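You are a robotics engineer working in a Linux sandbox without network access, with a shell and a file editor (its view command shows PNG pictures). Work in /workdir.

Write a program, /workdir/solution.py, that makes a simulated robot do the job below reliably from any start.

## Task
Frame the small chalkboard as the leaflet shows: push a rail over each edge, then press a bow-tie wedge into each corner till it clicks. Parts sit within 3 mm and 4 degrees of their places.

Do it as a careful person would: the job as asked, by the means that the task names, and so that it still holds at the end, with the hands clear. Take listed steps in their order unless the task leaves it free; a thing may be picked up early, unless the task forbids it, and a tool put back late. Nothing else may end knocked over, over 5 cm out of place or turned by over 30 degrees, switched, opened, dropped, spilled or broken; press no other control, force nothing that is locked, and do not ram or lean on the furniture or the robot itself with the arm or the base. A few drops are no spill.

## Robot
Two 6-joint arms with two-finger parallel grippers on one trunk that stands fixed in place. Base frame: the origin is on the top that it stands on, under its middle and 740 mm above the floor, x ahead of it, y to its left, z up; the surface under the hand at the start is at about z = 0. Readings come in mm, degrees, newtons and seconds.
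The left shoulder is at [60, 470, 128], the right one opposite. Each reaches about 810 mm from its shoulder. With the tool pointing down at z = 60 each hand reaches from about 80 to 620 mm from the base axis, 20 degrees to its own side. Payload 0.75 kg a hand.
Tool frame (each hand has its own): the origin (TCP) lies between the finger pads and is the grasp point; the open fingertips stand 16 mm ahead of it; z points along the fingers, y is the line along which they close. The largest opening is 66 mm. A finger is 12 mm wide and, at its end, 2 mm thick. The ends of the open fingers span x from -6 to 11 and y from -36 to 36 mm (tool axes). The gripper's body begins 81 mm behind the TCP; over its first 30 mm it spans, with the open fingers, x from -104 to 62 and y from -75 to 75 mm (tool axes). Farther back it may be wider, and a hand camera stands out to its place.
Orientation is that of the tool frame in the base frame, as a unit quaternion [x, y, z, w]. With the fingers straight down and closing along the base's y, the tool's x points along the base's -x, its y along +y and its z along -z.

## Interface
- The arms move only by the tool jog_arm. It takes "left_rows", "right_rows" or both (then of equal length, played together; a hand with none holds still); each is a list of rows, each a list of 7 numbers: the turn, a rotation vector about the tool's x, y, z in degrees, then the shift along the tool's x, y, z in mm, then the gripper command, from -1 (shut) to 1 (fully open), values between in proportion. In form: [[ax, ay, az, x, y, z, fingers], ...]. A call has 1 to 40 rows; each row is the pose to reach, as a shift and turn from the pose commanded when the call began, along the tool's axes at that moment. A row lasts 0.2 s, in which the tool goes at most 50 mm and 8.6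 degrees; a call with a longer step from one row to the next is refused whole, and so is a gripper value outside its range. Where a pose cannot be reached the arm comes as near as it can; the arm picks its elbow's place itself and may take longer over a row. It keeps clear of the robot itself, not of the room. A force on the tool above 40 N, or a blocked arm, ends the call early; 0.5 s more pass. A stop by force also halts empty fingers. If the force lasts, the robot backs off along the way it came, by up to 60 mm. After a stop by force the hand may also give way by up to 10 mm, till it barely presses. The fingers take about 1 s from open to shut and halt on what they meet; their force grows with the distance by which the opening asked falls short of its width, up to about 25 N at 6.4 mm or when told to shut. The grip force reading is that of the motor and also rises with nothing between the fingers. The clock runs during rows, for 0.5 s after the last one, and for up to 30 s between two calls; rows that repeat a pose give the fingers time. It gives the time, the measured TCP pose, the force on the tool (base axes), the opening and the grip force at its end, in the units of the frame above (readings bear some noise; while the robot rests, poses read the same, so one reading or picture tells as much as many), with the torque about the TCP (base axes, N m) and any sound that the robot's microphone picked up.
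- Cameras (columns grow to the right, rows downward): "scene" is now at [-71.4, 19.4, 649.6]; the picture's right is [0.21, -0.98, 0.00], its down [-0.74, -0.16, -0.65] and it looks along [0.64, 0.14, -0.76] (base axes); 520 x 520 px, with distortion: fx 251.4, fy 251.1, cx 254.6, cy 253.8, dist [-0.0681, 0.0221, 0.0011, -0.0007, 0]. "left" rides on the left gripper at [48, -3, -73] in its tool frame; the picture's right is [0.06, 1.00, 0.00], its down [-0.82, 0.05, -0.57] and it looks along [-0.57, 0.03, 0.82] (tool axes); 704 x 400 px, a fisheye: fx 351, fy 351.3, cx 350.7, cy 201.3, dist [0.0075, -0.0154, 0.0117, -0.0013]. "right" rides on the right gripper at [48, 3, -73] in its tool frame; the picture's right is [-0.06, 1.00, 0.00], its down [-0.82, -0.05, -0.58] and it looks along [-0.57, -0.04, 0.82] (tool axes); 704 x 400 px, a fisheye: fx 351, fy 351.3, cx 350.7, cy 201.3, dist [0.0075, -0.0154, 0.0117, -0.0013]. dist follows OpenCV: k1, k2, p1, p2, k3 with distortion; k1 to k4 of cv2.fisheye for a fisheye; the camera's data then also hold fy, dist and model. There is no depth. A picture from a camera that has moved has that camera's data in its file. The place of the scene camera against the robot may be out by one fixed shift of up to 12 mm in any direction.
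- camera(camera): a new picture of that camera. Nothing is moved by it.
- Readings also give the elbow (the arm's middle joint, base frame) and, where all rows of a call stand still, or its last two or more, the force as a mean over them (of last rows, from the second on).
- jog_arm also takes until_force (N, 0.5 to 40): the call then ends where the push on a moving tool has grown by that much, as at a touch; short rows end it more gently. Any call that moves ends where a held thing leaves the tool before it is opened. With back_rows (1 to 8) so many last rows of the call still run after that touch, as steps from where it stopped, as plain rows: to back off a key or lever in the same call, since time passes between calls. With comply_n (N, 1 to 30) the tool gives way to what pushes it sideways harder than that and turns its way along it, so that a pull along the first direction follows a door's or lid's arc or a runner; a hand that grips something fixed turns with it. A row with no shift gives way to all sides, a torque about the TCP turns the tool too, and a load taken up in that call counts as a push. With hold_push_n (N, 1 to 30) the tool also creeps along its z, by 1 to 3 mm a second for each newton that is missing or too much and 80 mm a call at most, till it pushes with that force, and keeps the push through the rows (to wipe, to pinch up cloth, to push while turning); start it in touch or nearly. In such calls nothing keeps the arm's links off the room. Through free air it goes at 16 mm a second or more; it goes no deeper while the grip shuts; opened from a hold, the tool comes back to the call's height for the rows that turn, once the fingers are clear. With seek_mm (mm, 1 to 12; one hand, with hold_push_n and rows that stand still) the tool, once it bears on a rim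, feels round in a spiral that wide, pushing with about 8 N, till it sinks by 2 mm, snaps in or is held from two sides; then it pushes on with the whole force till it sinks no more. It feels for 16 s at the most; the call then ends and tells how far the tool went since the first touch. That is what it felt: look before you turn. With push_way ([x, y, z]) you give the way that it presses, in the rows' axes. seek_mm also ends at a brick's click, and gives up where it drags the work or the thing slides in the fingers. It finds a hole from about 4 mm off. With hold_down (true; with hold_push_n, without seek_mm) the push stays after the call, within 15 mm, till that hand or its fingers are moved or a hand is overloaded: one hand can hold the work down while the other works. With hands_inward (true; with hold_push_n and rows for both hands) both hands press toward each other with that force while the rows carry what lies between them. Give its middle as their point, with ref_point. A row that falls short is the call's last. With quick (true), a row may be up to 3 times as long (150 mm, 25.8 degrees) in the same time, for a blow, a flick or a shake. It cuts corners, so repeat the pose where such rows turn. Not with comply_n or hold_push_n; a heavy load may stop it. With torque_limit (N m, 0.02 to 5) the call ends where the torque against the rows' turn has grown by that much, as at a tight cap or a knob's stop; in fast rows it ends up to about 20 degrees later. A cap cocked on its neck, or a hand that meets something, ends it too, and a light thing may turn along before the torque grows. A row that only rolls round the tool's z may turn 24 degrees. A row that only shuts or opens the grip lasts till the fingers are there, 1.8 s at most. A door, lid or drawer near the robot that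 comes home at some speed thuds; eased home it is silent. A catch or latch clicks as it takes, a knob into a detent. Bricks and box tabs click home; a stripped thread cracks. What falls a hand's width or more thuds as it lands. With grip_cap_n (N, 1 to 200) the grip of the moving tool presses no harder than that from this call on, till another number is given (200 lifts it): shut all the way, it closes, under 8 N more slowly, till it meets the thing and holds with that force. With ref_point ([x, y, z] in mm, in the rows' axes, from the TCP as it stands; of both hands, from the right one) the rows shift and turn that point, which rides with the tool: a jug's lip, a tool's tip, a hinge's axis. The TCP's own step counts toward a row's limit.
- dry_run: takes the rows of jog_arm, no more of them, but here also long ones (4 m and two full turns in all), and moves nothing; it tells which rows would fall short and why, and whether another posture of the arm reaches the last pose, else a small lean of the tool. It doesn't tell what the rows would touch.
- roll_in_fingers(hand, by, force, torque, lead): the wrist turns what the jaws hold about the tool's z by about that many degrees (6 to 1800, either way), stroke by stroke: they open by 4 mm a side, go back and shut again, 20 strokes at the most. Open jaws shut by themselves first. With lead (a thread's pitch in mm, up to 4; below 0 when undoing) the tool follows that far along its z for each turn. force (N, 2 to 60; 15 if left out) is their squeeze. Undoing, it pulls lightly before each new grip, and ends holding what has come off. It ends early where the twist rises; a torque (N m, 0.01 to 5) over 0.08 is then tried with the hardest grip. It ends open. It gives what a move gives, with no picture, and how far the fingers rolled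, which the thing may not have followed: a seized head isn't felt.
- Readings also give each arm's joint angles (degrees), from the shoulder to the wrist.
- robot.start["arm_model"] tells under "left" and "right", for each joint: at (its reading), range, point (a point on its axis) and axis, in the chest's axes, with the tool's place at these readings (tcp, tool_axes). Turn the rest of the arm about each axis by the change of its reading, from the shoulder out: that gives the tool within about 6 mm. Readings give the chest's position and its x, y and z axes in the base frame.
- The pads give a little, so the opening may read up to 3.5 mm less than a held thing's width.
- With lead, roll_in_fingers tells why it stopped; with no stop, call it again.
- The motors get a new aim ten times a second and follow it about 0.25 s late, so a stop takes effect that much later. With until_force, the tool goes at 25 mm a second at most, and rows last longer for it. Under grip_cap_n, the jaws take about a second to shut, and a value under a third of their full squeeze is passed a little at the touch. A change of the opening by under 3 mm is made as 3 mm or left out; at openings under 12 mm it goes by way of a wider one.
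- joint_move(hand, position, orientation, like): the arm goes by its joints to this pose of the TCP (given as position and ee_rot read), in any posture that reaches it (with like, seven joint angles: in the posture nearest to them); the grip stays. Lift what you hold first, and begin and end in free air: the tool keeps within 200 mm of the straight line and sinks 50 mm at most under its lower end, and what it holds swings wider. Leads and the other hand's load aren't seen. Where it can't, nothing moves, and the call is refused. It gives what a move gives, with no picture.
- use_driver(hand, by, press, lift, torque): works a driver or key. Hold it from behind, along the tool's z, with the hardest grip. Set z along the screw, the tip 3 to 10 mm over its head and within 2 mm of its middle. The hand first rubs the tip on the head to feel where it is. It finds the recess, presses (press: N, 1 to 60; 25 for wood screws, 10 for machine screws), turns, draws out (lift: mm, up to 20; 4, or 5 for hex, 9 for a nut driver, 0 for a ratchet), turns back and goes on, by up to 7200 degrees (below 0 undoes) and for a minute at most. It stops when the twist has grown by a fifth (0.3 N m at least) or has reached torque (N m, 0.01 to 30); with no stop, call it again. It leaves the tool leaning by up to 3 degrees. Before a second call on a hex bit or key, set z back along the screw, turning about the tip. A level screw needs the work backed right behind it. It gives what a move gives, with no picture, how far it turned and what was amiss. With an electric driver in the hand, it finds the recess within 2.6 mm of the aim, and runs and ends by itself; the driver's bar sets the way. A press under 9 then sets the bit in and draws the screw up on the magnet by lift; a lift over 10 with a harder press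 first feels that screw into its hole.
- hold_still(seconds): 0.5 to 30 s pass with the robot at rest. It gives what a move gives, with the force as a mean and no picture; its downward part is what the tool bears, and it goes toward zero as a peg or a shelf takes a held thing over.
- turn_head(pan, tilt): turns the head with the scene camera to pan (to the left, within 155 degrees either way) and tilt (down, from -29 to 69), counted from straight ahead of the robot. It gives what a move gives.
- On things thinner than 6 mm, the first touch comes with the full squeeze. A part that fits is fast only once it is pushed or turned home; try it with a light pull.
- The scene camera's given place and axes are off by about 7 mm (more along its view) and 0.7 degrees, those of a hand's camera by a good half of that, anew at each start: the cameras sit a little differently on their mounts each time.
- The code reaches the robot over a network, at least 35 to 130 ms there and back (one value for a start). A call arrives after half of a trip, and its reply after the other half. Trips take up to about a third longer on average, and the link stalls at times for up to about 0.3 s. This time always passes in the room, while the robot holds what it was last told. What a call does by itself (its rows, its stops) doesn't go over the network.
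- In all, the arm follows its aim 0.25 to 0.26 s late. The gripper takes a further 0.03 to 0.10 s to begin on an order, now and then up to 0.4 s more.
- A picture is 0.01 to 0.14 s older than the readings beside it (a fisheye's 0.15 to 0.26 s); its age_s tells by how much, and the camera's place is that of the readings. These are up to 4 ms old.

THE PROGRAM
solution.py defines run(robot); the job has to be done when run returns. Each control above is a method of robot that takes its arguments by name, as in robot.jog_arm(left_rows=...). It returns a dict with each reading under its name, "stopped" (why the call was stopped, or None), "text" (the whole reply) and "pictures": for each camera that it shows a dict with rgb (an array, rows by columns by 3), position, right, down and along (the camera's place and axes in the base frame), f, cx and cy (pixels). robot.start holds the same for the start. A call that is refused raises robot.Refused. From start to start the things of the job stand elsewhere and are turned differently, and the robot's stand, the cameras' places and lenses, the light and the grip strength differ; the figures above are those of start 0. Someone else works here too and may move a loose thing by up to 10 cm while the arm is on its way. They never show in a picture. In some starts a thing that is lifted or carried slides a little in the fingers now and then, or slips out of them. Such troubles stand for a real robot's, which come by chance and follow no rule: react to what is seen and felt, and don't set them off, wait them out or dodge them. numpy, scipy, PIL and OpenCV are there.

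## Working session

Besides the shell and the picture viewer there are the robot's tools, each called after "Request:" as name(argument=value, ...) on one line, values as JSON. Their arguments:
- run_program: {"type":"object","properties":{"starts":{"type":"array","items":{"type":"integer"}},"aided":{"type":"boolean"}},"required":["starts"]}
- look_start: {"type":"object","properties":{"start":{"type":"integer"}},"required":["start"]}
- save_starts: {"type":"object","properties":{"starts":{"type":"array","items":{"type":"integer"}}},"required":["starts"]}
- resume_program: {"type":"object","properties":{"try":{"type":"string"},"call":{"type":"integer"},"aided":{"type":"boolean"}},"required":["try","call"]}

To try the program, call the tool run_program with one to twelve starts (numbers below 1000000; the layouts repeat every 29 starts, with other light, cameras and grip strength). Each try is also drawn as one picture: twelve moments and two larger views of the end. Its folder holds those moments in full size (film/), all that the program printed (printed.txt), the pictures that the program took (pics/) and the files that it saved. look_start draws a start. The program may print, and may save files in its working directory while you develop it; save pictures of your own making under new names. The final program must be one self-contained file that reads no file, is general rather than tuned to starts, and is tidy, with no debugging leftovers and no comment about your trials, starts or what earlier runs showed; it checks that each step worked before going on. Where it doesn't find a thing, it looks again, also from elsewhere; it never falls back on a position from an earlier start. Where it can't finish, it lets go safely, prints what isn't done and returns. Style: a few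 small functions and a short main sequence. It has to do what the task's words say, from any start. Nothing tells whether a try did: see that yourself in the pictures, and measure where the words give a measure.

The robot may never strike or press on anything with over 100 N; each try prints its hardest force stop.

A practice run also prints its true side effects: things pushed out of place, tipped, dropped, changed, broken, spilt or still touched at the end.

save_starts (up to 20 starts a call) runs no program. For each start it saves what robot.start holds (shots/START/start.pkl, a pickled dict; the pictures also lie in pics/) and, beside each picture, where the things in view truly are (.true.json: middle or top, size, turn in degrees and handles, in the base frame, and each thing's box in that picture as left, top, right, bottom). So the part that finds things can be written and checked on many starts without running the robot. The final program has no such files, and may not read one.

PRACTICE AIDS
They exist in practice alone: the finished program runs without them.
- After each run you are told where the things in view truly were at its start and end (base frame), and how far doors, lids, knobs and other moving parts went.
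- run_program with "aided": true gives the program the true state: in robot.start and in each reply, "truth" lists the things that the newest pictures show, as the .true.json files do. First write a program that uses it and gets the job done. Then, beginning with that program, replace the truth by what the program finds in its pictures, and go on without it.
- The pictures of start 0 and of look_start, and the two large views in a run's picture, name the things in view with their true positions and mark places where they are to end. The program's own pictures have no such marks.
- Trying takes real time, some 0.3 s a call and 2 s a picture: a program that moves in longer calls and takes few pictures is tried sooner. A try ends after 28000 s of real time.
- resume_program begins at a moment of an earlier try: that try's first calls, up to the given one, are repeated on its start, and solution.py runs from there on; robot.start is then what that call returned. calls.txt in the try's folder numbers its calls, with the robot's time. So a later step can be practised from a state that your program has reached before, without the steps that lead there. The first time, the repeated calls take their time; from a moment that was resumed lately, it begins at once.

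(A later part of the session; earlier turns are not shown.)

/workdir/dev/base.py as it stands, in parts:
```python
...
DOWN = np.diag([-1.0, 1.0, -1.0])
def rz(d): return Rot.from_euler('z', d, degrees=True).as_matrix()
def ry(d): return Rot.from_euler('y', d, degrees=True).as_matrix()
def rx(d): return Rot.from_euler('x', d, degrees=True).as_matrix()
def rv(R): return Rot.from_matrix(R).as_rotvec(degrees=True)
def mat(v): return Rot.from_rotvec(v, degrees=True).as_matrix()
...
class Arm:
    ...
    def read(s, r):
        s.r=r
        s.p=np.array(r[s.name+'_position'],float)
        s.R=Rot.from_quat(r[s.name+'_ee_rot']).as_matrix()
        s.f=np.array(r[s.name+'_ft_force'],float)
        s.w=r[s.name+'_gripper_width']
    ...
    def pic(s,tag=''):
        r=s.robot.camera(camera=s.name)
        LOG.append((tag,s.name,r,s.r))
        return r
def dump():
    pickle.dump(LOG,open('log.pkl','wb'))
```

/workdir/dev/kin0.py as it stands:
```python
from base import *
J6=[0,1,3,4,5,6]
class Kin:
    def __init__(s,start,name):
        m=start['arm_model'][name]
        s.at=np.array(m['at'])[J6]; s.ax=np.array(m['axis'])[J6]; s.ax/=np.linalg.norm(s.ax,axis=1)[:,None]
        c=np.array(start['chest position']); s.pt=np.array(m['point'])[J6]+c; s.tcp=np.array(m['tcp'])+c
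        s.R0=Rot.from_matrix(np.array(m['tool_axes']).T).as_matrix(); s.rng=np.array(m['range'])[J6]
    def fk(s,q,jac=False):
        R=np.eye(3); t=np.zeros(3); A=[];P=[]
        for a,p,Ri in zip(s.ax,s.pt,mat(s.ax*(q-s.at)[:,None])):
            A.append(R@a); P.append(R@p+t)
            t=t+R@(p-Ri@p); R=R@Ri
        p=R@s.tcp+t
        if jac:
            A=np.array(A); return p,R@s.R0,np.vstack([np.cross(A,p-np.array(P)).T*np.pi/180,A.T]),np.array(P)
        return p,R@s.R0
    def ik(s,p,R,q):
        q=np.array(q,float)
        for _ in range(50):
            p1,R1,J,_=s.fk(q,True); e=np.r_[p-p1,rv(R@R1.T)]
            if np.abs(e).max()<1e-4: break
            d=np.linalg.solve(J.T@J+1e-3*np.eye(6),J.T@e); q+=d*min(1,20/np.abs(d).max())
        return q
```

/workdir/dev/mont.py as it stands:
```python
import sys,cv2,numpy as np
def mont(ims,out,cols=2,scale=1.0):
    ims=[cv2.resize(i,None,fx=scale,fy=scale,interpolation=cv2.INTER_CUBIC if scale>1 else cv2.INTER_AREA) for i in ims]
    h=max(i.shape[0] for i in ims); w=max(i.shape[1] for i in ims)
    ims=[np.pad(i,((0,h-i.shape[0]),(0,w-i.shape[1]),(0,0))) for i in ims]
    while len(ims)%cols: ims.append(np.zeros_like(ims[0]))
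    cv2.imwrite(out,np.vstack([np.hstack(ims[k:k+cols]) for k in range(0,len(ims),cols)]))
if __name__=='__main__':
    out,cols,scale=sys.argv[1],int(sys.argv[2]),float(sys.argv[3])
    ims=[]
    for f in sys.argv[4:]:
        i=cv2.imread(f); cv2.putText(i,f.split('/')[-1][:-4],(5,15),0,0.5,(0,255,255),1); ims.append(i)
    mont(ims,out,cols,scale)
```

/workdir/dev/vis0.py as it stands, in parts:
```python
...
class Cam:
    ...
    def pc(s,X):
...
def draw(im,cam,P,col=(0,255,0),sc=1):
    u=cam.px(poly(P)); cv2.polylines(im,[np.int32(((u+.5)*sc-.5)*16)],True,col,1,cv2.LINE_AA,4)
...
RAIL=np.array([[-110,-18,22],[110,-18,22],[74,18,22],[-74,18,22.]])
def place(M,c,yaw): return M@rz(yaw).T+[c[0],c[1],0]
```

```bash
cd /workdir/dev; cat > fit0.py <<'E'
from vis0 import *
from scipy.spatial import ConvexHull
from scipy.ndimage import map_coordinates, gaussian_filter1d
class Solid:
    def __init__(s,pts,gap=4.0):
        pts=np.array(pts,float); h=ConvexHull(pts); s.v=pts[h.vertices]; P=[];D=[];N=[]
        for i,(tri,nb) in enumerate(zip(h.simplices,h.neighbors)):
            for k,j in enumerate(nb):
                if j>i and h.equations[i,:3]@h.equations[j,:3]<0.9999:
                    a,b=pts[np.delete(tri,k)]; l=np.linalg.norm(b-a); n=max(1,int(l/gap))
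                    for t in (np.arange(n)+.5)/n:
                        P.append(a+t*(b-a)); D.append((b-a)/l); N.append(h.equations[[i,j],:3])
        s.P,s.D,s.N=map(np.array,(P,D,N))
    def outline(s,eye):
        f=np.einsum('ijk,ik->ij',s.N,eye-s.P)>0; k=f[:,0]!=f[:,1]
        return s.P[k],s.D[k],s.N[k].sum(1)
BOARD_S=Solid([[x,y,z] for x in (-80,80) for y in (-80,80) for z in (6,10)])
def rail_solid(ci=3,co=1.5):
    prof=[(-18,0),(18,0),(18,22-ci),(18-ci,22),(-18+co,22),(-18,22-co)]
    return Solid([[s*(92-y),y,z] for s in (-1,1) for y,z in prof])
RAIL_S=rail_solid()
def maps(c):
    im=cv2.GaussianBlur(c.rgb.astype(np.float32),(0,0),0.8); c.im=im
    r,g,b=im.transpose(2,0,1)+4
    a=np.log(r/g); mat_=(a<-0.1)&(g>50)&(g>b)
    a0=np.median(a[mat_]); g0=np.median(g[mat_])
    a=a-a0
    sg=lambda x:1/(1+np.exp(-np.clip(x,-30,30)))
    c.m={'wood':sg((a-0.27)/0.04),'dark':sg((a-0.11)/0.025)*sg((0.36-a)/0.04)*sg((0.8-g/g0)/0.06)}
    c.block=np.zeros(a.shape,np.uint8)
    if c.fish:
        for p in ([(0,165),(100,160),(250,110),(262,160),(190,400),(0,400)],[(704,200),(600,190),(452,125),(440,170),(495,400),(704,400)]): cv2.fillPoly(c.block,[np.int32(p)],1)
def samp(img,uv): return cv2.remap(img,uv[...,0].astype(np.float32),uv[...,1].astype(np.float32),cv2.INTER_LINEAR,borderMode=cv2.BORDER_REPLICATE)
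def edges(c,R,t,solid,kind,reach):
    """R,t: model->camera"""
    P,D,N=solid.outline(-R.T@t)
    X=P@R.T+t; u=c.pc(X); d=c.pc(X+.1*D@R.T)-u; n=np.c_[d[:,1],-d[:,0]]; n/=np.linalg.norm(n,axis=1)[:,None]+1e-9
    n*=np.sign(((c.pc(X+.1*N@R.T)-u)*n).sum(1))[:,None]
    s=np.arange(-reach-4,reach+4.01,.5); uv=u[:,None]+n[:,None]*s[None,:,None]
    m=samp(c.m[kind],uv); h,w=c.block.shape
    bad=(samp(c.block.astype(np.float32),uv)>0)|(uv[...,0]<1)|(uv[...,0]>w-2)|(uv[...,1]<1)|(uv[...,1]>h-2)
    step=-gaussian_filter1d(m,3,axis=1,order=1,mode='nearest')*7.5
    step[gaussian_filter1d(bad.astype(float),2,axis=1)>0.02]=0
    k=np.argmax(step*np.exp(-.5*(s/reach)**2)*(abs(s)<=reach),1); i=np.arange(len(k)); ok=step[i,k]>0.3
    g=np.linalg.norm(gaussian_filter1d(samp(c.im,uv),1.2,axis=1,order=1,mode='nearest'),axis=2)
    k2=np.clip(np.argmax(g*(abs(np.arange(len(s))-k[:,None])<=4),1),1,len(s)-2)
    a,b,e=g[i,k2-1],g[i,k2],g[i,k2+1]; ok&=(b>=a)&(b>=e)
    off=s[k2]+.25*(a-e)/np.minimum(a-2*b+e,-1e-6)
    return P[ok],(u+n*off[:,None])[ok],n[ok]
def fitcam(c,things,reaches=(30,20,10,5,3,2)):
    """things: (solid,kind,Rm,tm). refine camera pose"""
    for reach in reaches:
        Ps,Us,Ns=[],[],[]
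        for so,kind,Rm,tm in things:
            P,U,N=edges(c,c.R.T@Rm,c.R.T@(tm-c.p),so,kind,reach); Ps.append(P@Rm.T+tm);Us.append(U);Ns.append(N)
        P,U,N=map(np.vstack,(Ps,Us,Ns))
        f=lambda x:np.r_[((c.pc((P-c.p-x[:3])@(mat(x[3:])@c.R))-U)*N).sum(1),x*0.02*reach**.5]
        r=least_squares(f,np.zeros(6),loss='cauchy',f_scale=max(.4,reach/5))
        c.p=c.p+r.x[:3]; c.R=mat(r.x[3:])@c.R
    return r.fun[:-6],U,np.sqrt(np.diag(np.linalg.inv(r.jac.T@r.jac)))*.3
def load(f):
    j=json.load(open(f[:-4]+'.json')); j['rgb']=cv2.imread(f)[...,::-1].copy(); return j
E
cat > t3.py <<'E'
from fit0 import *
from kin0 import *
from mont import mont
import glob
np.set_printoptions(suppress=True,linewidth=170,precision=2)
out=[];ims=[]
for f in sorted(glob.glob('../runs/005_start0/pics/*left.png'))[1:]:
    c=Cam(load(f)); maps(c); p0,R0=c.p.copy(),c.R.copy()
    res,U,sd=fitcam(c,[(BOARD_S,'dark',np.eye(3),np.array([360,125,0.]))])
    print(f[-12:],len(res),'rms %.2f'%np.sqrt(np.mean(np.minimum(res**2,1))),c.p-p0,rv(c.R@R0.T),'sd',sd)
    out.append((p0,R0,c.p,c.R,sd))
    im=c.rgb[...,::-1].copy()
    for u in U: cv2.circle(im,np.int32(u),1,(0,0,255),-1)
    for r in [(298,423,96),(296,-28,172),(292,-134,3),(245,272,-3)]: draw(im,c,place(RAIL,r[:2],r[2]))
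    ims.append(im)
mont(ims[1:24:4],'m1.png',2,1); pickle.dump(out,open('cal5.pkl','wb'))
E
python3 t3.py
```

```text
005_left.png 139 rms 0.24 [-3.56  3.06  9.42] [-2.9   2.96 -1.51] sd [0.41 0.73 0.24 0.14 0.08 0.04]
007_left.png 124 rms 0.22 [-3.66  3.4   8.83] [-2.88  2.31 -0.42] sd [0.22 0.45 0.22 0.1  0.06 0.04]
009_left.png 135 rms 0.16 [-0.97  4.58 10.15] [-3.51  3.36 -1.7 ] sd [0.43 0.63 0.26 0.13 0.1  0.04]
012_left.png 89 rms 0.15 [ 0.25  3.74 11.28] [-3.98  2.07 -0.26] sd [0.44 0.5  0.1  0.13 0.11 0.05]
014_left.png 123 rms 0.17 [-3.55  3.65  8.83] [-2.93  2.59 -0.61] sd [0.21 0.45 0.23 0.1  0.06 0.04]
016_left.png 108 rms 0.15 [ 1.38  3.37 12.97] [-4.24  1.95 -1.01] sd [0.69 0.67 0.19 0.16 0.16 0.05]
019_left.png 102 rms 0.21 [-1.07  1.67  9.67] [-2.74  3.19 -1.33] sd [0.53 0.43 0.52 0.13 0.14 0.05]
021_left.png 122 rms 0.17 [ 1.75  3.52 10.98] [-2.9   1.89 -0.97] sd [0.57 0.42 0.15 0.09 0.12 0.03]
023_left.png 129 rms 0.21 [ 2.25  2.41 10.38] [-3.3   2.47 -1.31] sd [0.44 0.27 0.17 0.07 0.1  0.03]
026_left.png 122 rms 0.16 [ 0.46  3.15 11.87] [-3.58  2.15 -1.07] sd [0.64 0.65 0.26 0.14 0.14 0.03]
028_left.png 120 rms 0.18 [-1.67  3.75  9.49] [-3.24  3.23 -0.96] sd [0.25 0.48 0.18 0.11 0.07 0.03]
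030_left.png 105 rms 0.21 [-3.58  5.57  6.51] [-3.14  2.94 -0.39] sd [0.34 0.47 0.48 0.13 0.1  0.04]
033_left.png 116 rms 0.33 [-0.87  6.93  4.84] [-4.48  2.57 -1.11] sd [0.76 0.63 0.58 0.14 0.15 0.06]
035_left.png 143 rms 0.39 [-0.36  7.46  3.02] [-3.9   3.26 -1.4 ] sd [0.69 0.44 0.26 0.09 0.13 0.05]
037_left.png 121 rms 0.19 [0.42 6.66 4.54] [-3.48  3.94 -1.09] sd [0.48 0.33 0.19 0.08 0.11 0.03]
040_left.png 125 rms 0.22 [-0.37  5.87  3.46] [-2.36  4.39 -0.81] sd [0.62 0.41 0.28 0.1  0.14 0.04]
042_left.png 120 rms 0.41 [-0.15  8.7   2.05] [-4.19  2.02 -1.08] sd [0.76 0.37 0.6  0.1  0.14 0.07]
044_left.png 112 rms 0.21 [0.14 8.45 0.5 ] [-2.46  3.58 -1.28] sd [0.81 0.85 0.36 0.18 0.16 0.05]
047_left.png 104 rms 0.44 [118.4   22.59 -34.29] [-6.3  21.78  1.44] sd [0.35 0.55 0.66 0.1  0.1  0.06]
049_left.png 113 rms 0.35 [3.46 4.64 1.91] [-2.27  3.69 -1.84] sd [0.62 0.67 0.23 0.14 0.12 0.05]
051_left.png 97 rms 0.35 [2.61 7.46 1.55] [-2.9   4.04 -1.5 ] sd [0.76 0.74 0.31 0.15 0.18 0.07]
054_left.png 101 rms 0.21 [1.01 6.27 3.43] [-3.02  4.31 -0.89] sd [0.59 0.35 0.1  0.09 0.14 0.04]
056_left.png 110 rms 0.22 [-2.66  5.33  7.45] [-3.43  2.65 -0.47] sd [0.37 0.4  0.38 0.11 0.1  0.04]
059_left.png 123 rms 0.19 [-3.07  3.94  9.51] [-3.2   2.69 -1.09] sd [0.31 0.65 0.18 0.14 0.07 0.04]
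061_left.png 119 rms 0.16 [-1.01  3.81 10.32] [-3.57  2.76 -1.11] sd [0.31 0.43 0.15 0.1  0.07 0.03]
063_left.png 114 rms 0.30 [-2.44  2.43  9.  ] [-2.83  2.94 -0.36] sd [0.15 0.33 0.14 0.08 0.05 0.03]
074_left.png 112 rms 0.27 [-2.59  3.37  9.16] [-2.98  2.83 -0.5 ] sd [0.18 0.37 0.13 0.09 0.05 0.04]
089_left.png 113 rms 0.26 [-2.74  2.61  9.28] [-2.82  2.92 -0.31] sd [0.16 0.34 0.18 0.08 0.05 0.03]
100_left.png 115 rms 0.30 [-2.99  2.99  9.18] [-3.03  2.85 -0.33] sd [0.16 0.39 0.15 0.1  0.05 0.04]
115_left.png 117 rms 0.29 [-2.85  2.96  9.08] [-2.8   2.85 -0.47] sd [0.17 0.36 0.15 0.09 0.05 0.03]
126_left.png 117 rms 0.31 [-3.1   2.71  9.34] [-2.92  2.99 -0.6 ] sd [0.2  0.42 0.17 0.1  0.06 0.04]
141_left.png 114 rms 0.25 [-2.43  3.12  9.22] [-2.83  2.82 -0.39] sd [0.15 0.33 0.14 0.08 0.05 0.03]
```

View /workdir/dev/m1.png

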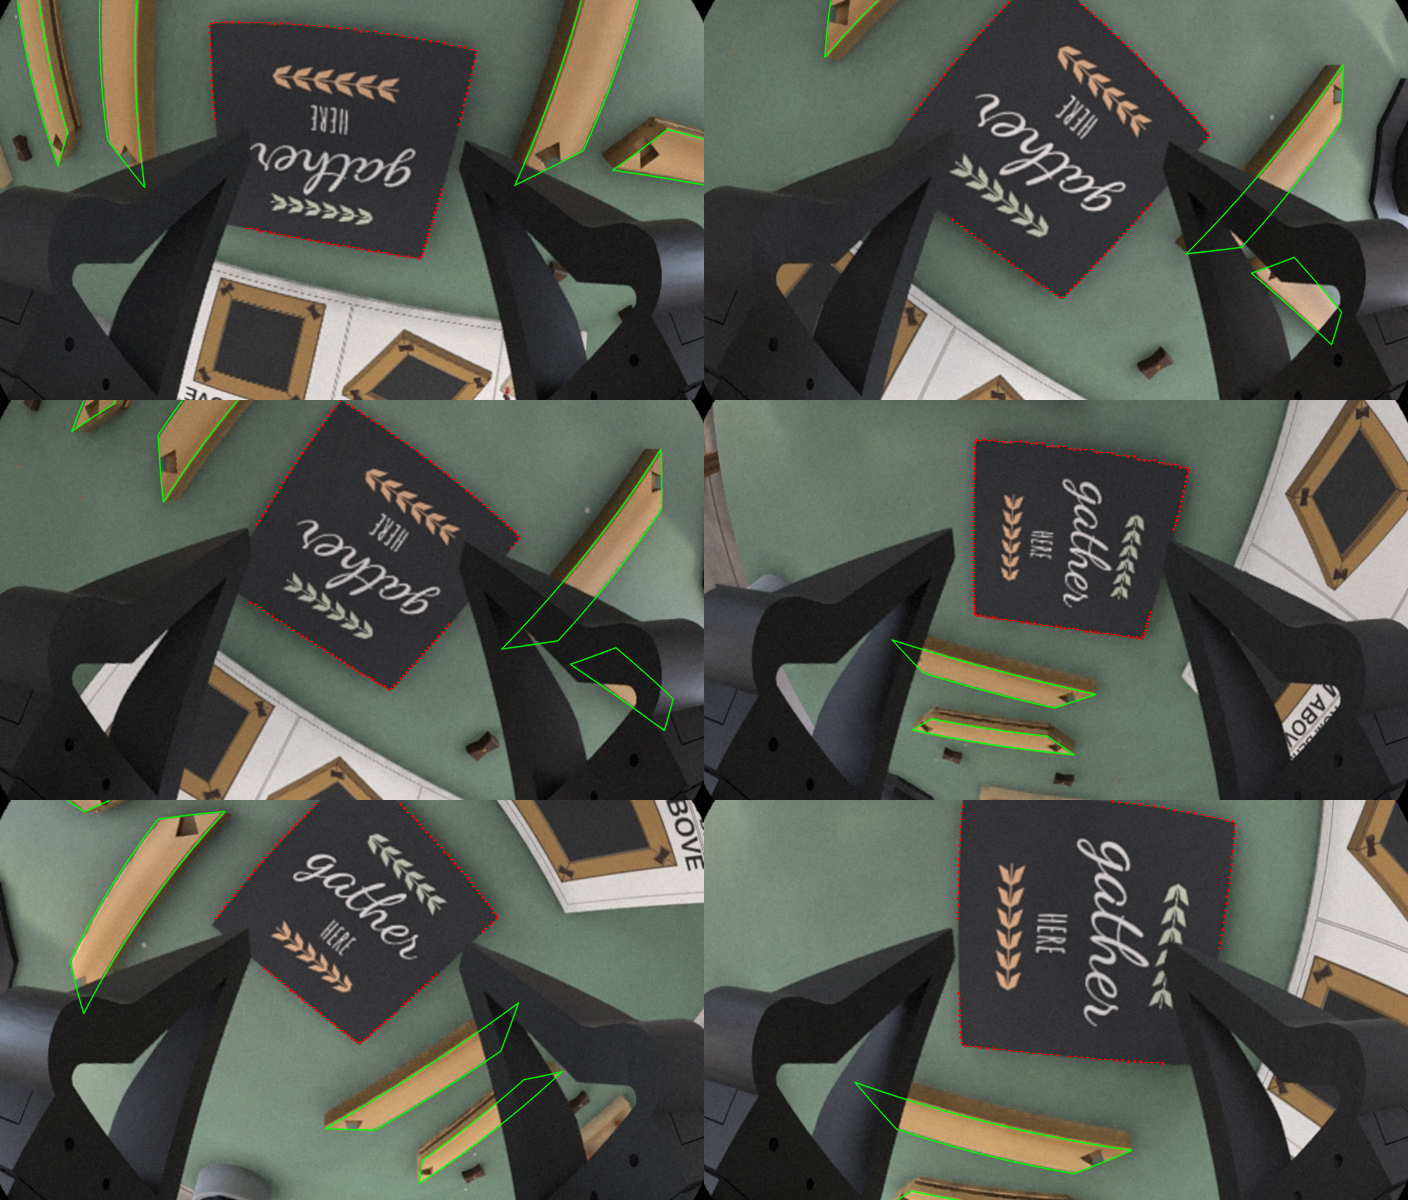

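```bash
cd /workdir/dev; cat > t4.py <<'E'
from fit0 import *
from kin0 import *
import glob,re
np.set_printoptions(suppress=True,linewidth=190,precision=2)
st=pickle.load(open('../shots/0/start.pkl','rb')); K=Kin(st,'left')
c0=Cam(st['pictures']['left']); p,R=K.fk(K.at); mp=R.T@(c0.p-p); mR=R.T@c0.R; print(mp)
cal=pickle.load(open('cal5.pkl','rb'))
fs=sorted(glob.glob('../runs/005_start0/pics/*left.png'))[1:]
rails=[(298,423,96),(296,-28,172),(292,-134,3),(245,272,-3)]
things=[(BOARD_S,'dark',np.eye(3),np.array([360,125,0.]))]+[(RAIL_S,'wood',rz(r[2]),np.array([r[0],r[1],0.])) for r in rails]
D=[];q=K.at;pq=q
for f,(p0,R0,p1,R1,sd) in zip(fs,cal):
    c=Cam(load(f)); maps(c)
    if np.linalg.norm(p1-p0)>30: p1=p0+[2,5,2]; R1=mat([-2.3,3.7,-1.5])@R0
    c.p,c.R=p1,R1
    res,U,sd=fitcam(c,things,(8,4,3,2))
    Rt=R0@mR.T; pt=p0-Rt@mp; q=K.ik(pt,Rt,q)
    _,_,J,_=K.fk(q,True)
    Rtt=c.R@mR.T; ptt=c.p-Rtt@mp
    dq=K.ik(ptt,Rtt,q)-q
    print(f[-12:-9],len(res),'%.2f'%np.sqrt(np.mean(np.minimum(res**2,1))),'q',q.round(0),'tcp',ptt-pt,'dq',dq,'dir',np.sign(q-pq).astype(int))
    D.append((q,pq,pt,Rt,ptt,Rtt,J)); pq=q
pickle.dump(D,open('cal5b.pkl','wb'))
# linear model
def design(d,back):
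    q,pq,pt,Rt,ptt,Rtt,J=d
    M=np.zeros((6,6)); M[:3,:3]=Rt; M[3:,3:]=Rt
    return np.hstack([J,M]+([J*np.sign(q-pq)] if back else []))
for back in (0,1):
    A=np.vstack([design(d,back) for d in D[1:26]]); y=np.concatenate([np.r_[d[4]-d[2],rv(d[5]@d[3].T)] for d in D[1:26]])
    w=np.tile([1,1,1,4,4,4],25); x=np.linalg.solve((A.T*w**2)@A+0.05*np.eye(A.shape[1]),(A.T*w**2)@y)
    print(x, (y-A@x).reshape(-1,6).std(0))
E
python3 t4.py
```

```text
[ 47.02  -2.14 -73.17]
005 437 0.45 q [55. 12. 81.  0. 88. 55.] tcp [-7.13 -1.41  7.04] dq [-1.1  -1.12  0.31  4.2   0.18 -2.88] dir [ 1  1 -1  1 -1  1]
007 372 0.48 q [ 52.   6. 101.   1.  66.  53.] tcp [-6.6  -0.55  6.95] dq [-1.08 -1.49  0.75  4.08  0.06 -2.71] dir [-1 -1  1  1 -1 -1]
009 422 0.48 q [ 54.  29.  61.   1. 100.  56.] tcp [-5.24 -1.46  7.29] dq [-1.19 -1.04  0.41  4.28 -0.01 -3.  ] dir [ 1  1 -1 -1  1  1]
012 283 0.46 q [44. 23. 84. 11. 78. 49.] tcp [-2.93 -1.81 10.1 ] dq [-1.41 -1.4   0.79  4.28 -0.12 -3.08] dir [-1 -1  1  1 -1 -1]
014 371 0.49 q [53.  6. 99.  1. 70. 48.] tcp [-7.05 -0.62  6.86] dq [-1.11 -1.45  0.7   4.16  0.1  -2.77] dir [ 1 -1  1 -1 -1 -1]
016 201 0.30 q [43. 30. 65. 14. 94. 84.] tcp [-0.7  -2.07 11.03] dq [-1.5  -0.94  0.16  4.26  0.04 -3.06] dir [-1  1 -1  1  1  1]
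019 193 0.30 q [ 57.  30.  66.  -1.  91. 101.] tcp [-4.26 -1.95  6.69] dq [-1.11 -0.87  0.15  3.98  0.04 -2.92] dir [ 1 -1  1 -1 -1  1]
021 228 0.41 q [ 48.  18.  80.   8.  74. 131.] tcp [-1.15 -0.38  9.54] dq [-1.35 -0.86 -0.07  3.69  0.37 -2.85] dir [-1 -1  1  1 -1  1]
023 257 0.37 q [ 49.  29.  65.   7.  89. 135.] tcp [-0.48 -1.59  8.49] dq [-1.38 -0.48 -0.46  3.81  0.46 -2.97] dir [ 1  1 -1 -1  1  1]
026 262 0.37 q [48. 21. 75. 11. 84. 79.] tcp [-2.57 -1.57 10.08] dq [-1.39 -1.07  0.33  4.16  0.01 -2.98] dir [-1 -1  1  1 -1 -1]
028 340 0.45 q [55. 24. 76.  0. 87. 52.] tcp [-6.   -1.36  6.86] dq [-1.16 -1.21  0.64  4.23 -0.06 -2.9 ] dir [ 1  1  1 -1  1 -1]
030 175 0.27 q [52.  9. 99. -2. 72. 10.] tcp [-7.19  0.85  6.92] dq [-1.44 -1.51  0.69  4.5   0.52 -3.13] dir [-1 -1  1 -1 -1 -1]
033 199 0.44 q [42.  9. 89.  6. 87. -4.] tcp [-4.98 -0.51  7.03] dq [-1.85 -1.22  0.7   4.63  0.17 -3.46] dir [-1 -1 -1  1  1 -1]
035 348 0.40 q [ 43.  13.  80.  -2.  92. -43.] tcp [-6.37  1.16  6.16] dq [-1.72 -1.28  0.63  4.48  0.49 -3.35] dir [ 1  1 -1 -1  1 -1]
037 270 0.38 q [ 49.  21.  77.  -5.  92. -27.] tcp [-6.2   1.33  6.22] dq [-1.62 -1.25  0.59  4.51  0.55 -3.34] dir [ 1  1 -1 -1 -1  1]
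040 344 0.46 q [ 54.  14.  86. -11.  87. -32.] tcp [-7.72  2.31  3.99] dq [-1.49 -1.1   0.38  4.43  0.89 -3.2 ] dir [ 1 -1  1 -1 -1 -1]
042 448 0.53 q [ 33.   9.  88.   4.  80. -89.] tcp [-2.85  2.39  7.92] dq [-2.19 -0.86 -0.06  4.42  1.16 -3.79] dir [-1 -1  1  1 -1 -1]
044 348 0.46 q [ 52.  14.  81. -13.  82. -84.] tcp [-5.84  3.96  3.46] dq [-1.58 -1.19  0.51  4.19  0.66 -3.39] dir [ 1  1 -1 -1  1  1]
047 305 0.40 q [  43.   22.   67.   -0.   91. -132.] tcp [-0.19  1.53  6.8 ] dq [-1.87  0.06 -1.29  4.1   1.66 -3.56] dir [-1  1 -1  1  1 -1]
049 290 0.39 q [  51.   33.   53.  -10.   96. -124.] tcp [-0.62  2.49  4.42] dq [-1.75 -0.03 -1.18  4.14  1.5  -3.63] dir [ 1  1 -1 -1  1  1]
051 343 0.54 q [ 51.  35.  55. -11. 101. -74.] tcp [-3.2   3.1   4.35] dq [-1.66 -0.85  0.2   4.26  0.74 -3.45] dir [-1  1  1 -1  1  1]
054 227 0.42 q [ 53.  29.  70.  -9.  96. -35.] tcp [-6.15  1.49  4.85] dq [-1.41 -1.2   0.69  4.33  0.37 -3.07] dir [ 1 -1  1  1 -1  1]
056 213 0.32 q [48. 10. 97.  3. 72. 15.] tcp [-6.13  0.22  7.77] dq [-1.48 -1.47  0.72  4.46  0.42 -3.19] dir [-1 -1  1  1 -1  1]
059 389 0.44 q [53. 14. 85.  1. 81. 59.] tcp [-6.53 -1.18  7.03] dq [-1.12 -1.32  0.67  4.13 -0.07 -2.9 ] dir [ 1  1 -1 -1  1  1]
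061 370 0.50 q [51. 24. 74.  4. 88. 59.] tcp [-4.73 -1.64  8.06] dq [-1.24 -1.21  0.64  4.21 -0.14 -2.91] dir [-1  1 -1  1  1  1]
063 308 0.57 q [55. 17. 92.  0. 74. 55.] tcp [-6.39 -1.28  6.39] dq [-1.08 -1.29  0.71  4.13 -0.07 -2.84] dir [ 1 -1  1 -1 -1 -1]
074 310 0.52 q [54. 16. 90. -0. 74. 54.] tcp [-6.42 -0.89  6.68] dq [-1.11 -1.37  0.79  4.13 -0.06 -2.82] dir [-1 -1 -1 -1  1 -1]
089 304 0.56 q [56. 16. 93. -0. 74. 56.] tcp [-6.68 -1.26  6.65] dq [-1.02 -1.33  0.71  4.06 -0.04 -2.61] dir [ 1 -1  1  1 -1  1]
100 311 0.58 q [54. 14. 95. -0. 73. 54.] tcp [-6.81 -1.35  6.67] dq [-1.06 -1.38  0.73  4.14 -0.02 -2.8 ] dir [-1 -1  1 -1 -1 -1]
115 329 0.54 q [56. 16. 91. -0. 74. 56.] tcp [-6.58 -0.73  6.64] dq [-1.08 -1.39  0.81  4.12 -0.11 -2.81] dir [ 1  1 -1  1  1  1]
126 341 0.53 q [55. 16. 90. -0. 78. 55.] tcp [-7.07 -1.5   6.75] dq [-1.02 -1.3   0.64  4.13  0.02 -2.68] dir [-1 -1 -1 -1  1 -1]
141 314 0.53 q [55. 15. 93. -0. 72. 55.] tcp [-6.15 -0.67  6.79] dq [-1.13 -1.38  0.76  4.13 -0.04 -2.84] dir [ 1 -1  1  1 -1  1]
[-1.5  -0.85  0.95  4.12 -0.47 -1.61  2.23 -1.3  -5.12  0.39 -0.16  1.61] [0.58 0.35 0.56 0.1  0.1  0.07]
[-1.5  -0.87  0.81  4.12 -0.31 -1.61  2.18 -1.27 -4.22  0.39 -0.15  1.61  0.05  0.02 -0.01  0.   -0.03 -0.01] [0.51 0.31 0.51 0.1  0.1  0.07]
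```

```bash
cd /workdir/dev; cat > t5.py <<'E'
from fit0 import *
from kin0 import *
from mont import mont
np.set_printoptions(suppress=True,linewidth=190,precision=2)
ims=[]
for n in ('left','right'):
    M=[]
    for s in range(29):
        st=pickle.load(open(f'../shots/{s}/start.pkl','rb')); pic=st['pictures'][n]
        c0=Cam(pic); p=np.array(st[n+'_position']); R=Rot.from_quat(st[n+'_ee_rot']).as_matrix(); mp=R.T@(c0.p-p); mR=R.T@c0.R
        if s==0: mR0=mR; print(mR.round(4))
        M.append(np.r_[mp,rv(mR@mR0.T),c0.f,c0.c,c0.k*100])
        if s<12: ims.append(cv2.convertScaleAbs(c0.rgb[110:200,200:500,::-1],alpha=1.5))
    M=np.array(M); print(M[:6]); print(M.mean(0)); print(M.std(0))
mont(ims,'m1.png',4,1.4)
E
python3 t5.py
```

```text
[[ 0.06 -0.82 -0.57]
 [ 1.    0.05  0.03]
 [-0.   -0.58  0.82]]
[[ 47.38  -2.15 -73.03   0.     0.     0.   351.   351.3  350.7  201.3    0.75  -1.54   1.17  -0.13]
 [ 48.43  -2.96 -72.94  -0.06   0.06  -0.08 351.   351.3  350.7  201.3    0.75  -1.54   1.17  -0.13]
 [ 47.63  -3.06 -72.73   0.03  -0.06  -0.04 351.   351.3  350.7  201.3    0.75  -1.54   1.17  -0.13]
 [ 47.63  -3.59 -72.92   0.01  -0.04  -0.2  351.   351.3  350.7  201.3    0.75  -1.54   1.17  -0.13]
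 [ 46.74  -2.52 -72.84   0.13   0.11  -0.03 351.   351.3  350.7  201.3    0.75  -1.54   1.17  -0.13]
 [ 48.39  -3.26 -73.22   0.04   0.12   0.   351.   351.3  350.7  201.3    0.75  -1.54   1.17  -0.13]]
[ 47.56  -2.89 -72.95   0.06   0.04  -0.05 351.   351.3  350.7  201.3    0.75  -1.54   1.17  -0.13]
[0.57 0.57 0.14 0.06 0.07 0.06 0.   0.   0.   0.   0.   0.   0.   0.  ]
[[-0.06 -0.82 -0.57]
 [ 1.   -0.05 -0.03]
 [-0.   -0.57  0.82]]
[[ 47.63   3.23 -73.21   0.     0.     0.   351.   351.3  350.7  201.3    0.75  -1.54   1.17  -0.13]
 [ 48.58   2.92 -72.55  -0.04  -0.02  -0.07 351.   351.3  350.7  201.3    0.75  -1.54   1.17  -0.13]
 [ 47.31   2.72 -73.52  -0.1    0.03  -0.12 351.   351.3  350.7  201.3    0.75  -1.54   1.17  -0.13]
 [ 47.54   2.71 -73.23  -0.04  -0.17  -0.08 351.   351.3  350.7  201.3    0.75  -1.54   1.17  -0.13]
 [ 47.29   3.22 -73.17   0.09  -0.09  -0.02 351.   351.3  350.7  201.3    0.75  -1.54   1.17  -0.13]
 [ 48.02   2.73 -73.42   0.08   0.02   0.07 351.   351.3  350.7  201.3    0.75  -1.54   1.17  -0.13]]
[ 47.68   2.93 -73.22   0.05  -0.02  -0.05 351.   351.3  350.7  201.3    0.75  -1.54   1.17  -0.13]
[0.38 0.32 0.25 0.07 0.08 0.07 0.   0.   0.   0.   0.   0.   0.   0.  ]
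```

View /workdir/dev/m1.png

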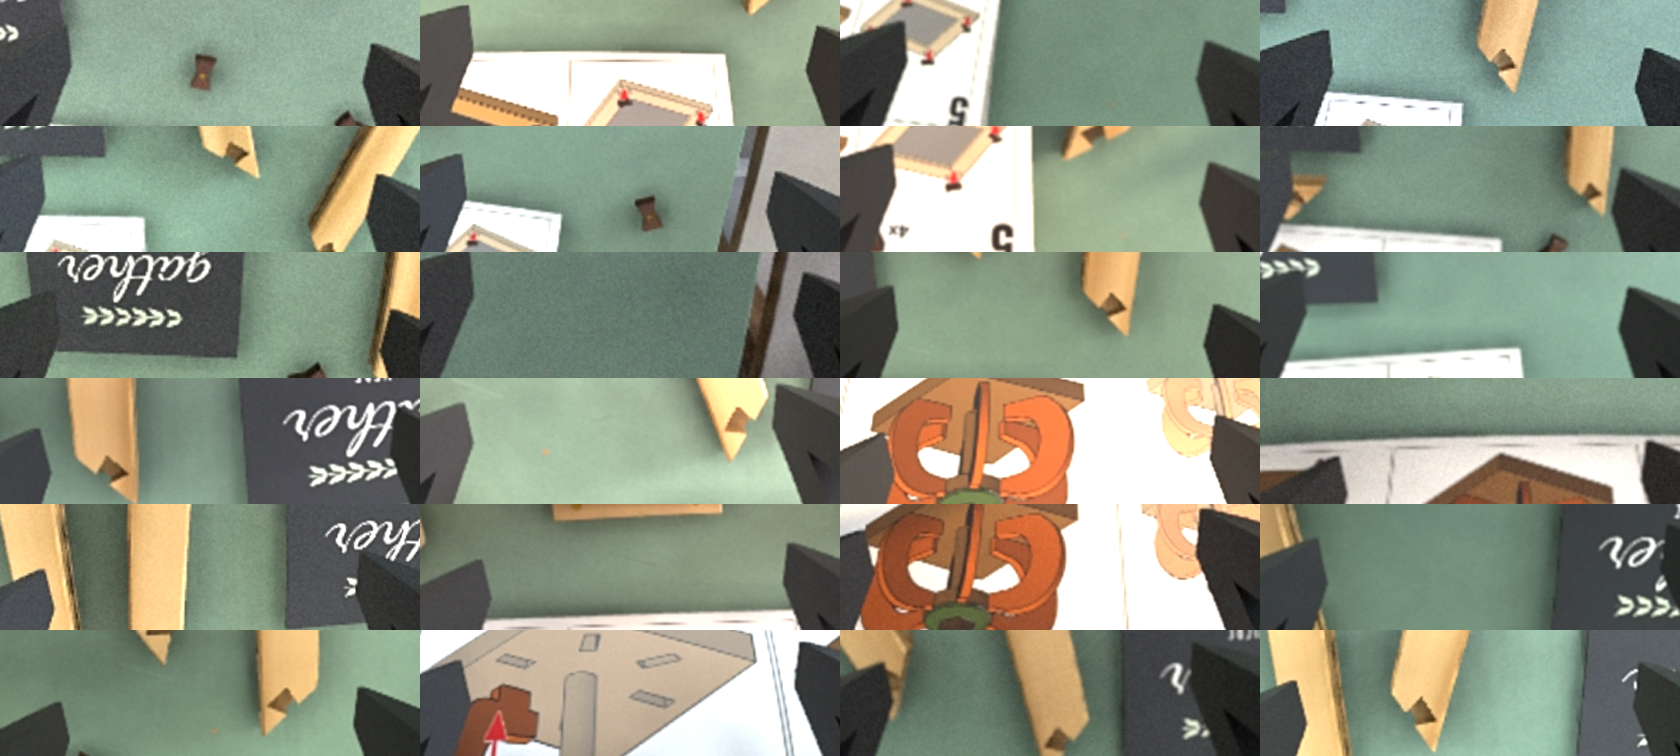

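```bash
cd /workdir/dev; cat > t6.py <<'E'
from fit0 import *
from kin0 import *
np.set_printoptions(suppress=True,linewidth=190,precision=2)
L=pickle.load(open('../runs/004_start2/log.pkl','rb'))
st=pickle.load(open('../shots/2/start.pkl','rb')); K=Kin(st,'left'); K.pt+=np.array([0,0,128])-st['chest position']; K.tcp+=np.array([0,0,128])-st['chest position']
for tag,n,r,rd in L:
    c0=Cam(r['pictures'][n]); p=np.array(rd[n+'_position']); R=Rot.from_quat(rd[n+'_ee_rot']).as_matrix()
    q=np.array(rd['left_joint angles'])[J6]; p2,R2=K.fk(q)
    print(R.T@(c0.p-p), p2-p, rv(R2@R.T), K.ik(p,R,q)-q)
for s in range(8):
    st=pickle.load(open(f'../shots/{s}/start.pkl','rb'))
    for n in ('left','right'):
        K=Kin(st,n); K.pt+=np.array([0,0,128])-st['chest position']; K.tcp+=np.array([0,0,128])-st['chest position']
        p,R=K.fk(K.at); c0=Cam(st['pictures'][n]); p0,R0,_,P=K.fk(np.array([0,0,90,0,90,0.]),True)
        print(s,n,R.T@(c0.p-p),st[n+'_position']-p,p0,P[2],P[4])
E
python3 t6.py
```

```text
[ 47.9   -3.55 -72.27] [-0.02 -0.37 -0.08] [ 0.01 -0.06 -0.11] [-0.05 -0.03 -0.01  0.05  0.06  0.03]
[ 46.96  -3.58 -72.22] [-0.06  0.13  0.35] [-0.06  0.06  0.1 ] [ 0.02  0.03  0.05 -0.08 -0.07 -0.03]
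[ 46.99  -4.27 -72.89] [-0.26 -0.01 -0.55] [0.02 0.02 0.03] [-0.03 -0.01 -0.07 -0.01  0.03 -0.08]
[ 47.52  -2.46 -72.87] [-0.22 -0.11  0.28] [-0.11  0.   -0.04] [-0.01  0.08 -0.05 -0.06  0.07  0.05]
[ 47.62  -2.23 -72.46] [-0.27 -0.29 -0.05] [-0.03 -0.07 -0.04] [-0.11  0.02 -0.04  0.04  0.07 -0.09]
[ 47.42  -3.36 -72.25] [-0.3  -0.38 -0.11] [-0.04 -0.02  0.11] [-0.1  -0.01 -0.02  0.    0.07 -0.21]
[ 47.88  -3.47 -73.1 ] [0.01 0.35 0.03] [0.07 0.06 0.13] [ 0.05 -0.    0.01 -0.   -0.1  -0.08]
[ 47.07  -3.23 -73.7 ] [0.05 0.14 0.22] [ 0.07  0.02 -0.04] [ 0.    0.01  0.05  0.04 -0.12  0.02]
[ 48.28  -4.39 -72.87] [0.37 0.09 0.1 ] [-0.   -0.02  0.03] [ 0.06 -0.02  0.04  0.01 -0.01  0.02]
[ 47.41  -2.18 -73.02] [-0.61  0.37 -0.41] [ 0.08  0.09 -0.06] [-0.03 -0.01 -0.09 -0.02 -0.02  0.04]
[ 47.78  -3.75 -72.82] [-0.22  0.12 -0.25] [-0.01  0.    0.06] [-0.03  0.01 -0.07 -0.01  0.06 -0.09]
[ 47.15  -4.28 -72.54] [ 0.2  -0.05 -0.24] [0.03 0.07 0.02] [ 0.07 -0.04  0.03 -0.08  0.03  0.09]
[ 47.66  -3.01 -72.41] [-0.03  0.2  -0.33] [0.02 0.05 0.05] [ 0.01 -0.03 -0.02 -0.05  0.03 -0.02]
[ 46.85  -3.44 -73.71] [ 0.02  0.06 -0.05] [-0.01  0.1   0.05] [ 0.06 -0.01  0.   -0.1  -0.02  0.04]
0 left [ 47.11  -2.34 -73.07] [ 0.2 -0.2 -0. ] [419.61 470.   228.33] [119.59 469.98 428.05] [419.49 470.01 428.04]
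0 right [ 47.7    3.22 -73.32] [-0.1  0.   0.1] [ 419.69 -470.01  228.28] [ 119.57 -470.02  428.02] [ 419.51 -470.05  428.03]
1 left [ 48.51  -2.89 -72.88] [0. 0. 0.] [419.7  470.03 228.27] [119.57 470.02 428.03] [419.58 469.97 428.09]
1 right [ 48.69   2.84 -72.64] [-0.1 -0.1  0.1] [ 419.6  -470.01  228.32] [ 119.49 -469.98  428.  ] [ 419.49 -470.03  428.04]
2 left [ 47.48  -3.05 -72.86] [0.1 0.1 0.1] [419.61 469.95 228.28] [119.57 469.99 428.04] [419.52 469.99 427.99]
2 right [ 47.48   2.75 -73.47] [-0.1 -0.1  0. ] [ 419.61 -469.97  228.27] [ 119.55 -470.02  428.04] [ 419.55 -469.99  428.07]
3 left [ 47.64  -3.56 -73.01] [0.  0.  0.1] [419.66 470.   228.25] [119.6  470.02 428.02] [419.61 469.99 427.95]
3 right [ 47.5    2.62 -73.42] [-0.1 -0.1  0.1] [ 419.62 -470.03  228.32] [ 119.54 -470.03  428.06] [ 419.54 -469.99  428.03]
4 left [ 46.96  -2.64 -73.06] [-0.1  0.   0.3] [419.64 469.92 228.28] [119.5  470.   428.05] [419.54 469.95 428.09]
4 right [ 47.41   2.94 -73.21] [-0.2 -0.2  0. ] [ 419.61 -469.96  228.23] [ 119.52 -470.06  428.05] [ 419.54 -470.06  428.06]
5 left [ 48.24  -3.25 -73.19] [0.2 0.  0. ] [419.68 469.94 228.3 ] [119.62 469.99 428.05] [419.57 469.97 428.  ]
5 right [ 48.1    2.62 -73.44] [-0.1  0.   0. ] [ 419.66 -470.01  228.29] [ 119.54 -469.95  428.06] [ 419.57 -469.97  428.1 ]
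6 left [ 47.62  -3.52 -72.97] [ 0.  -0.1  0.1] [419.64 470.02 228.35] [119.52 470.02 428.01] [419.51 470.05 428.05]
6 right [ 47.63   2.57 -73.19] [-0.1 -0.1  0. ] [ 419.62 -470.01  228.27] [ 119.54 -469.95  428.06] [ 419.54 -469.97  427.98]
7 left [ 48.45  -3.2  -73.02] [0.1 0.1 0. ] [419.63 469.96 228.34] [119.53 469.97 428.04] [419.53 469.93 428.04]
7 right [ 48.13   2.64 -73.4 ] [ 0.  -0.1  0. ] [ 419.69 -469.92  228.23] [ 119.56 -469.98  427.98] [ 419.57 -470.06  428.06]
```

```bash
cd /workdir; cat > dev/kin1.py <<'E'
SH=np.array([60.0,470.0,128.0]); UP=np.array([59.55,0,300.04]); FORE=300.0; TOOL=199.75
WR=ry(-90)@DOWN
def fk(side,q,jac=False):
    s=-side; sh=SH*[1,side,1]
    R1=rz(s*q[0]); el=sh+R1@ry(q[1])@UP; R3=R1@ry(q[1]+q[2]-90); w=el+R3[:,0]*FORE
    R4=R3@rx(s*q[3]); R5=R4@ry(q[4]); R=R5@rx(s*q[5])@WR; p=w+TOOL*R[:,2]
    if not jac: return p,R
    A=np.array([s*R1[:,2],R1[:,1],R1[:,1],s*R3[:,0],R4[:,1],s*R5[:,0]]); P=np.array([sh,sh,el,w,w,w])
    return p,R,np.vstack([np.cross(A,p-P).T/1000,A.T]),el,w
def ik(side,p,R):
    s=-side; d=p-TOOL*R[:,2]-SH*[1,side,1]; h=np.degrees(np.arctan2(d[1],d[0])); r=np.hypot(d[0],d[1]); l=np.linalg.norm(d); u=np.linalg.norm(UP)
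    l=min(l,u+FORE-1e-6); a0=np.degrees(np.arctan2(UP[0],UP[2]))
    q2=np.degrees(np.arctan2(r,d[2])-np.arccos((u*u+l*l-FORE**2)/(2*u*l)))-a0
    q3=180-np.degrees(np.arccos((u*u+FORE**2-l*l)/(2*u*FORE)))+a0
    M=(rz(h)@ry(q2+q3-90)).T@R@WR.T
    return np.array([s*h,q2,q3,s*np.degrees(np.arctan2(M[1,0],-M[2,0])),np.degrees(np.arccos(M[0,0])),s*np.degrees(np.arctan2(M[0,1],M[0,2]))])
E
cat > dev/e3.py <<'E'
MOV=[]
def jm(A,p,R):
    r=A.robot.joint_move(hand=A.name,position=[float(v) for v in p],orientation=[float(v) for v in Rot.from_matrix(R).as_quat()])
    A.read(r); A.cp=np.array(p,float); A.cR=R.copy()
    MOV.append((A.name,'jm',A.cp,A.cR,r))
def go(A,p,R,tag='go',**kw):
    r=A.go(p,R,**kw); r.pop('truth',None); MOV.append((A.name,tag,A.cp,A.cR,r)); return r
def main(robot):
    rng=np.random.default_rng(0)
    L=Arm(robot,'left'); R=Arm(robot,'right')
    jm(R,[300,-300,250],DOWN); jm(L,[300,400,250],DOWN)
    for A,side,park in ((L,1,[300,420,250]),(R,-1,[330,-300,250])):
        for k in range(22):
            while 1:
                p=np.array([rng.uniform(170,480),rng.uniform(-20,500) if side>0 else rng.uniform(-200,120),rng.uniform(70,130)])
                if p[0]>330 and -170<p[1]<400: continue
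                Rr=rz(rng.uniform(-30,30))@DOWN
                if 200<np.linalg.norm(p-TOOL*Rr[:,2]-SH*[1,side,1])<592: break
            q=ik(side,p,Rr)
            if k==0: go(A,[p[0],p[1],220],Rr)
            for d in ((1,-1,1) if k%2 else (-1,1,-1)):
                dq=np.array([1,2.2,-1.6,1.2,1.2,1.2])*d
                go(A,*fk(side,q+dq),hold=1)
        go(A,[200,side*100,90],rz(-side*0)@ry(10)@DOWN)
        for g in (1,0.5,0,-0.5,-1,1):
            go(A,None,None,hold=6,grip=g); A.pic('g')
        go(A,park,DOWN)
def run(robot):
    try: main(robot)
    finally: dump(); pickle.dump((MOV,robot.start),open('mov.pkl','wb'))
E
cat dev/base.py dev/kin1.py dev/e3.py > solution.py; cat dev/base.py dev/kin1.py > dev/k1.py; cd dev; python3 -c "
from k1 import *
for s in range(3):
  st=pickle.load(open(f'../shots/{s}/start.pkl','rb'))
  for n,side in (('left',1),('right',-1)):
    q=np.array(st['arm_model'][n]['at'])[[0,1,3,4,5,6]]; p,R=fk(side,q); print((p-st[n+'_position']).round(2), rv(R@Rot.from_quat(st[n+'_ee_rot']).as_matrix().T).round(2),(ik(side,p,R)-q).round(3))
    q+=[5,5,5,20,5,40]; print((ik(side,*fk(side,q))-q).round(3))
"
```

```text
[-0.25  0.21 -0.03] [ 0.01  0.   -0.05] [ 0.  0. -0. -0.  0.  0.]
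[-0. -0.  0. -0. -0.  0.]
[-0.01 -0.02 -0.06] [0.   0.03 0.04] [ 0.  0. -0. -0.  0.  0.]
[ 0. -0.  0. -0.  0.  0.]
[-0.12 -0.04  0.02] [ 0.04  0.12 -0.01] [-0. -0.  0. -0. -0.  0.]
[-0.  0.  0.  0.  0.  0.]
[ 0.02  0.12 -0.17] [0.01 0.06 0.06] [-0.  0.  0. -0. -0.  0.]
[-0.  0.  0. -0. -0.  0.]
[-0.18 -0.06 -0.08] [-0.07  0.   -0.04] [ 0. -0.  0. -0.  0.  0.]
[ 0.  0. -0. -0.  0.  0.]
[0.04 0.07 0.03] [0.05 0.1  0.13] [-0.  0. -0. -0.  0. -0.]
[-0. -0.  0. -0. -0. -0.]
```

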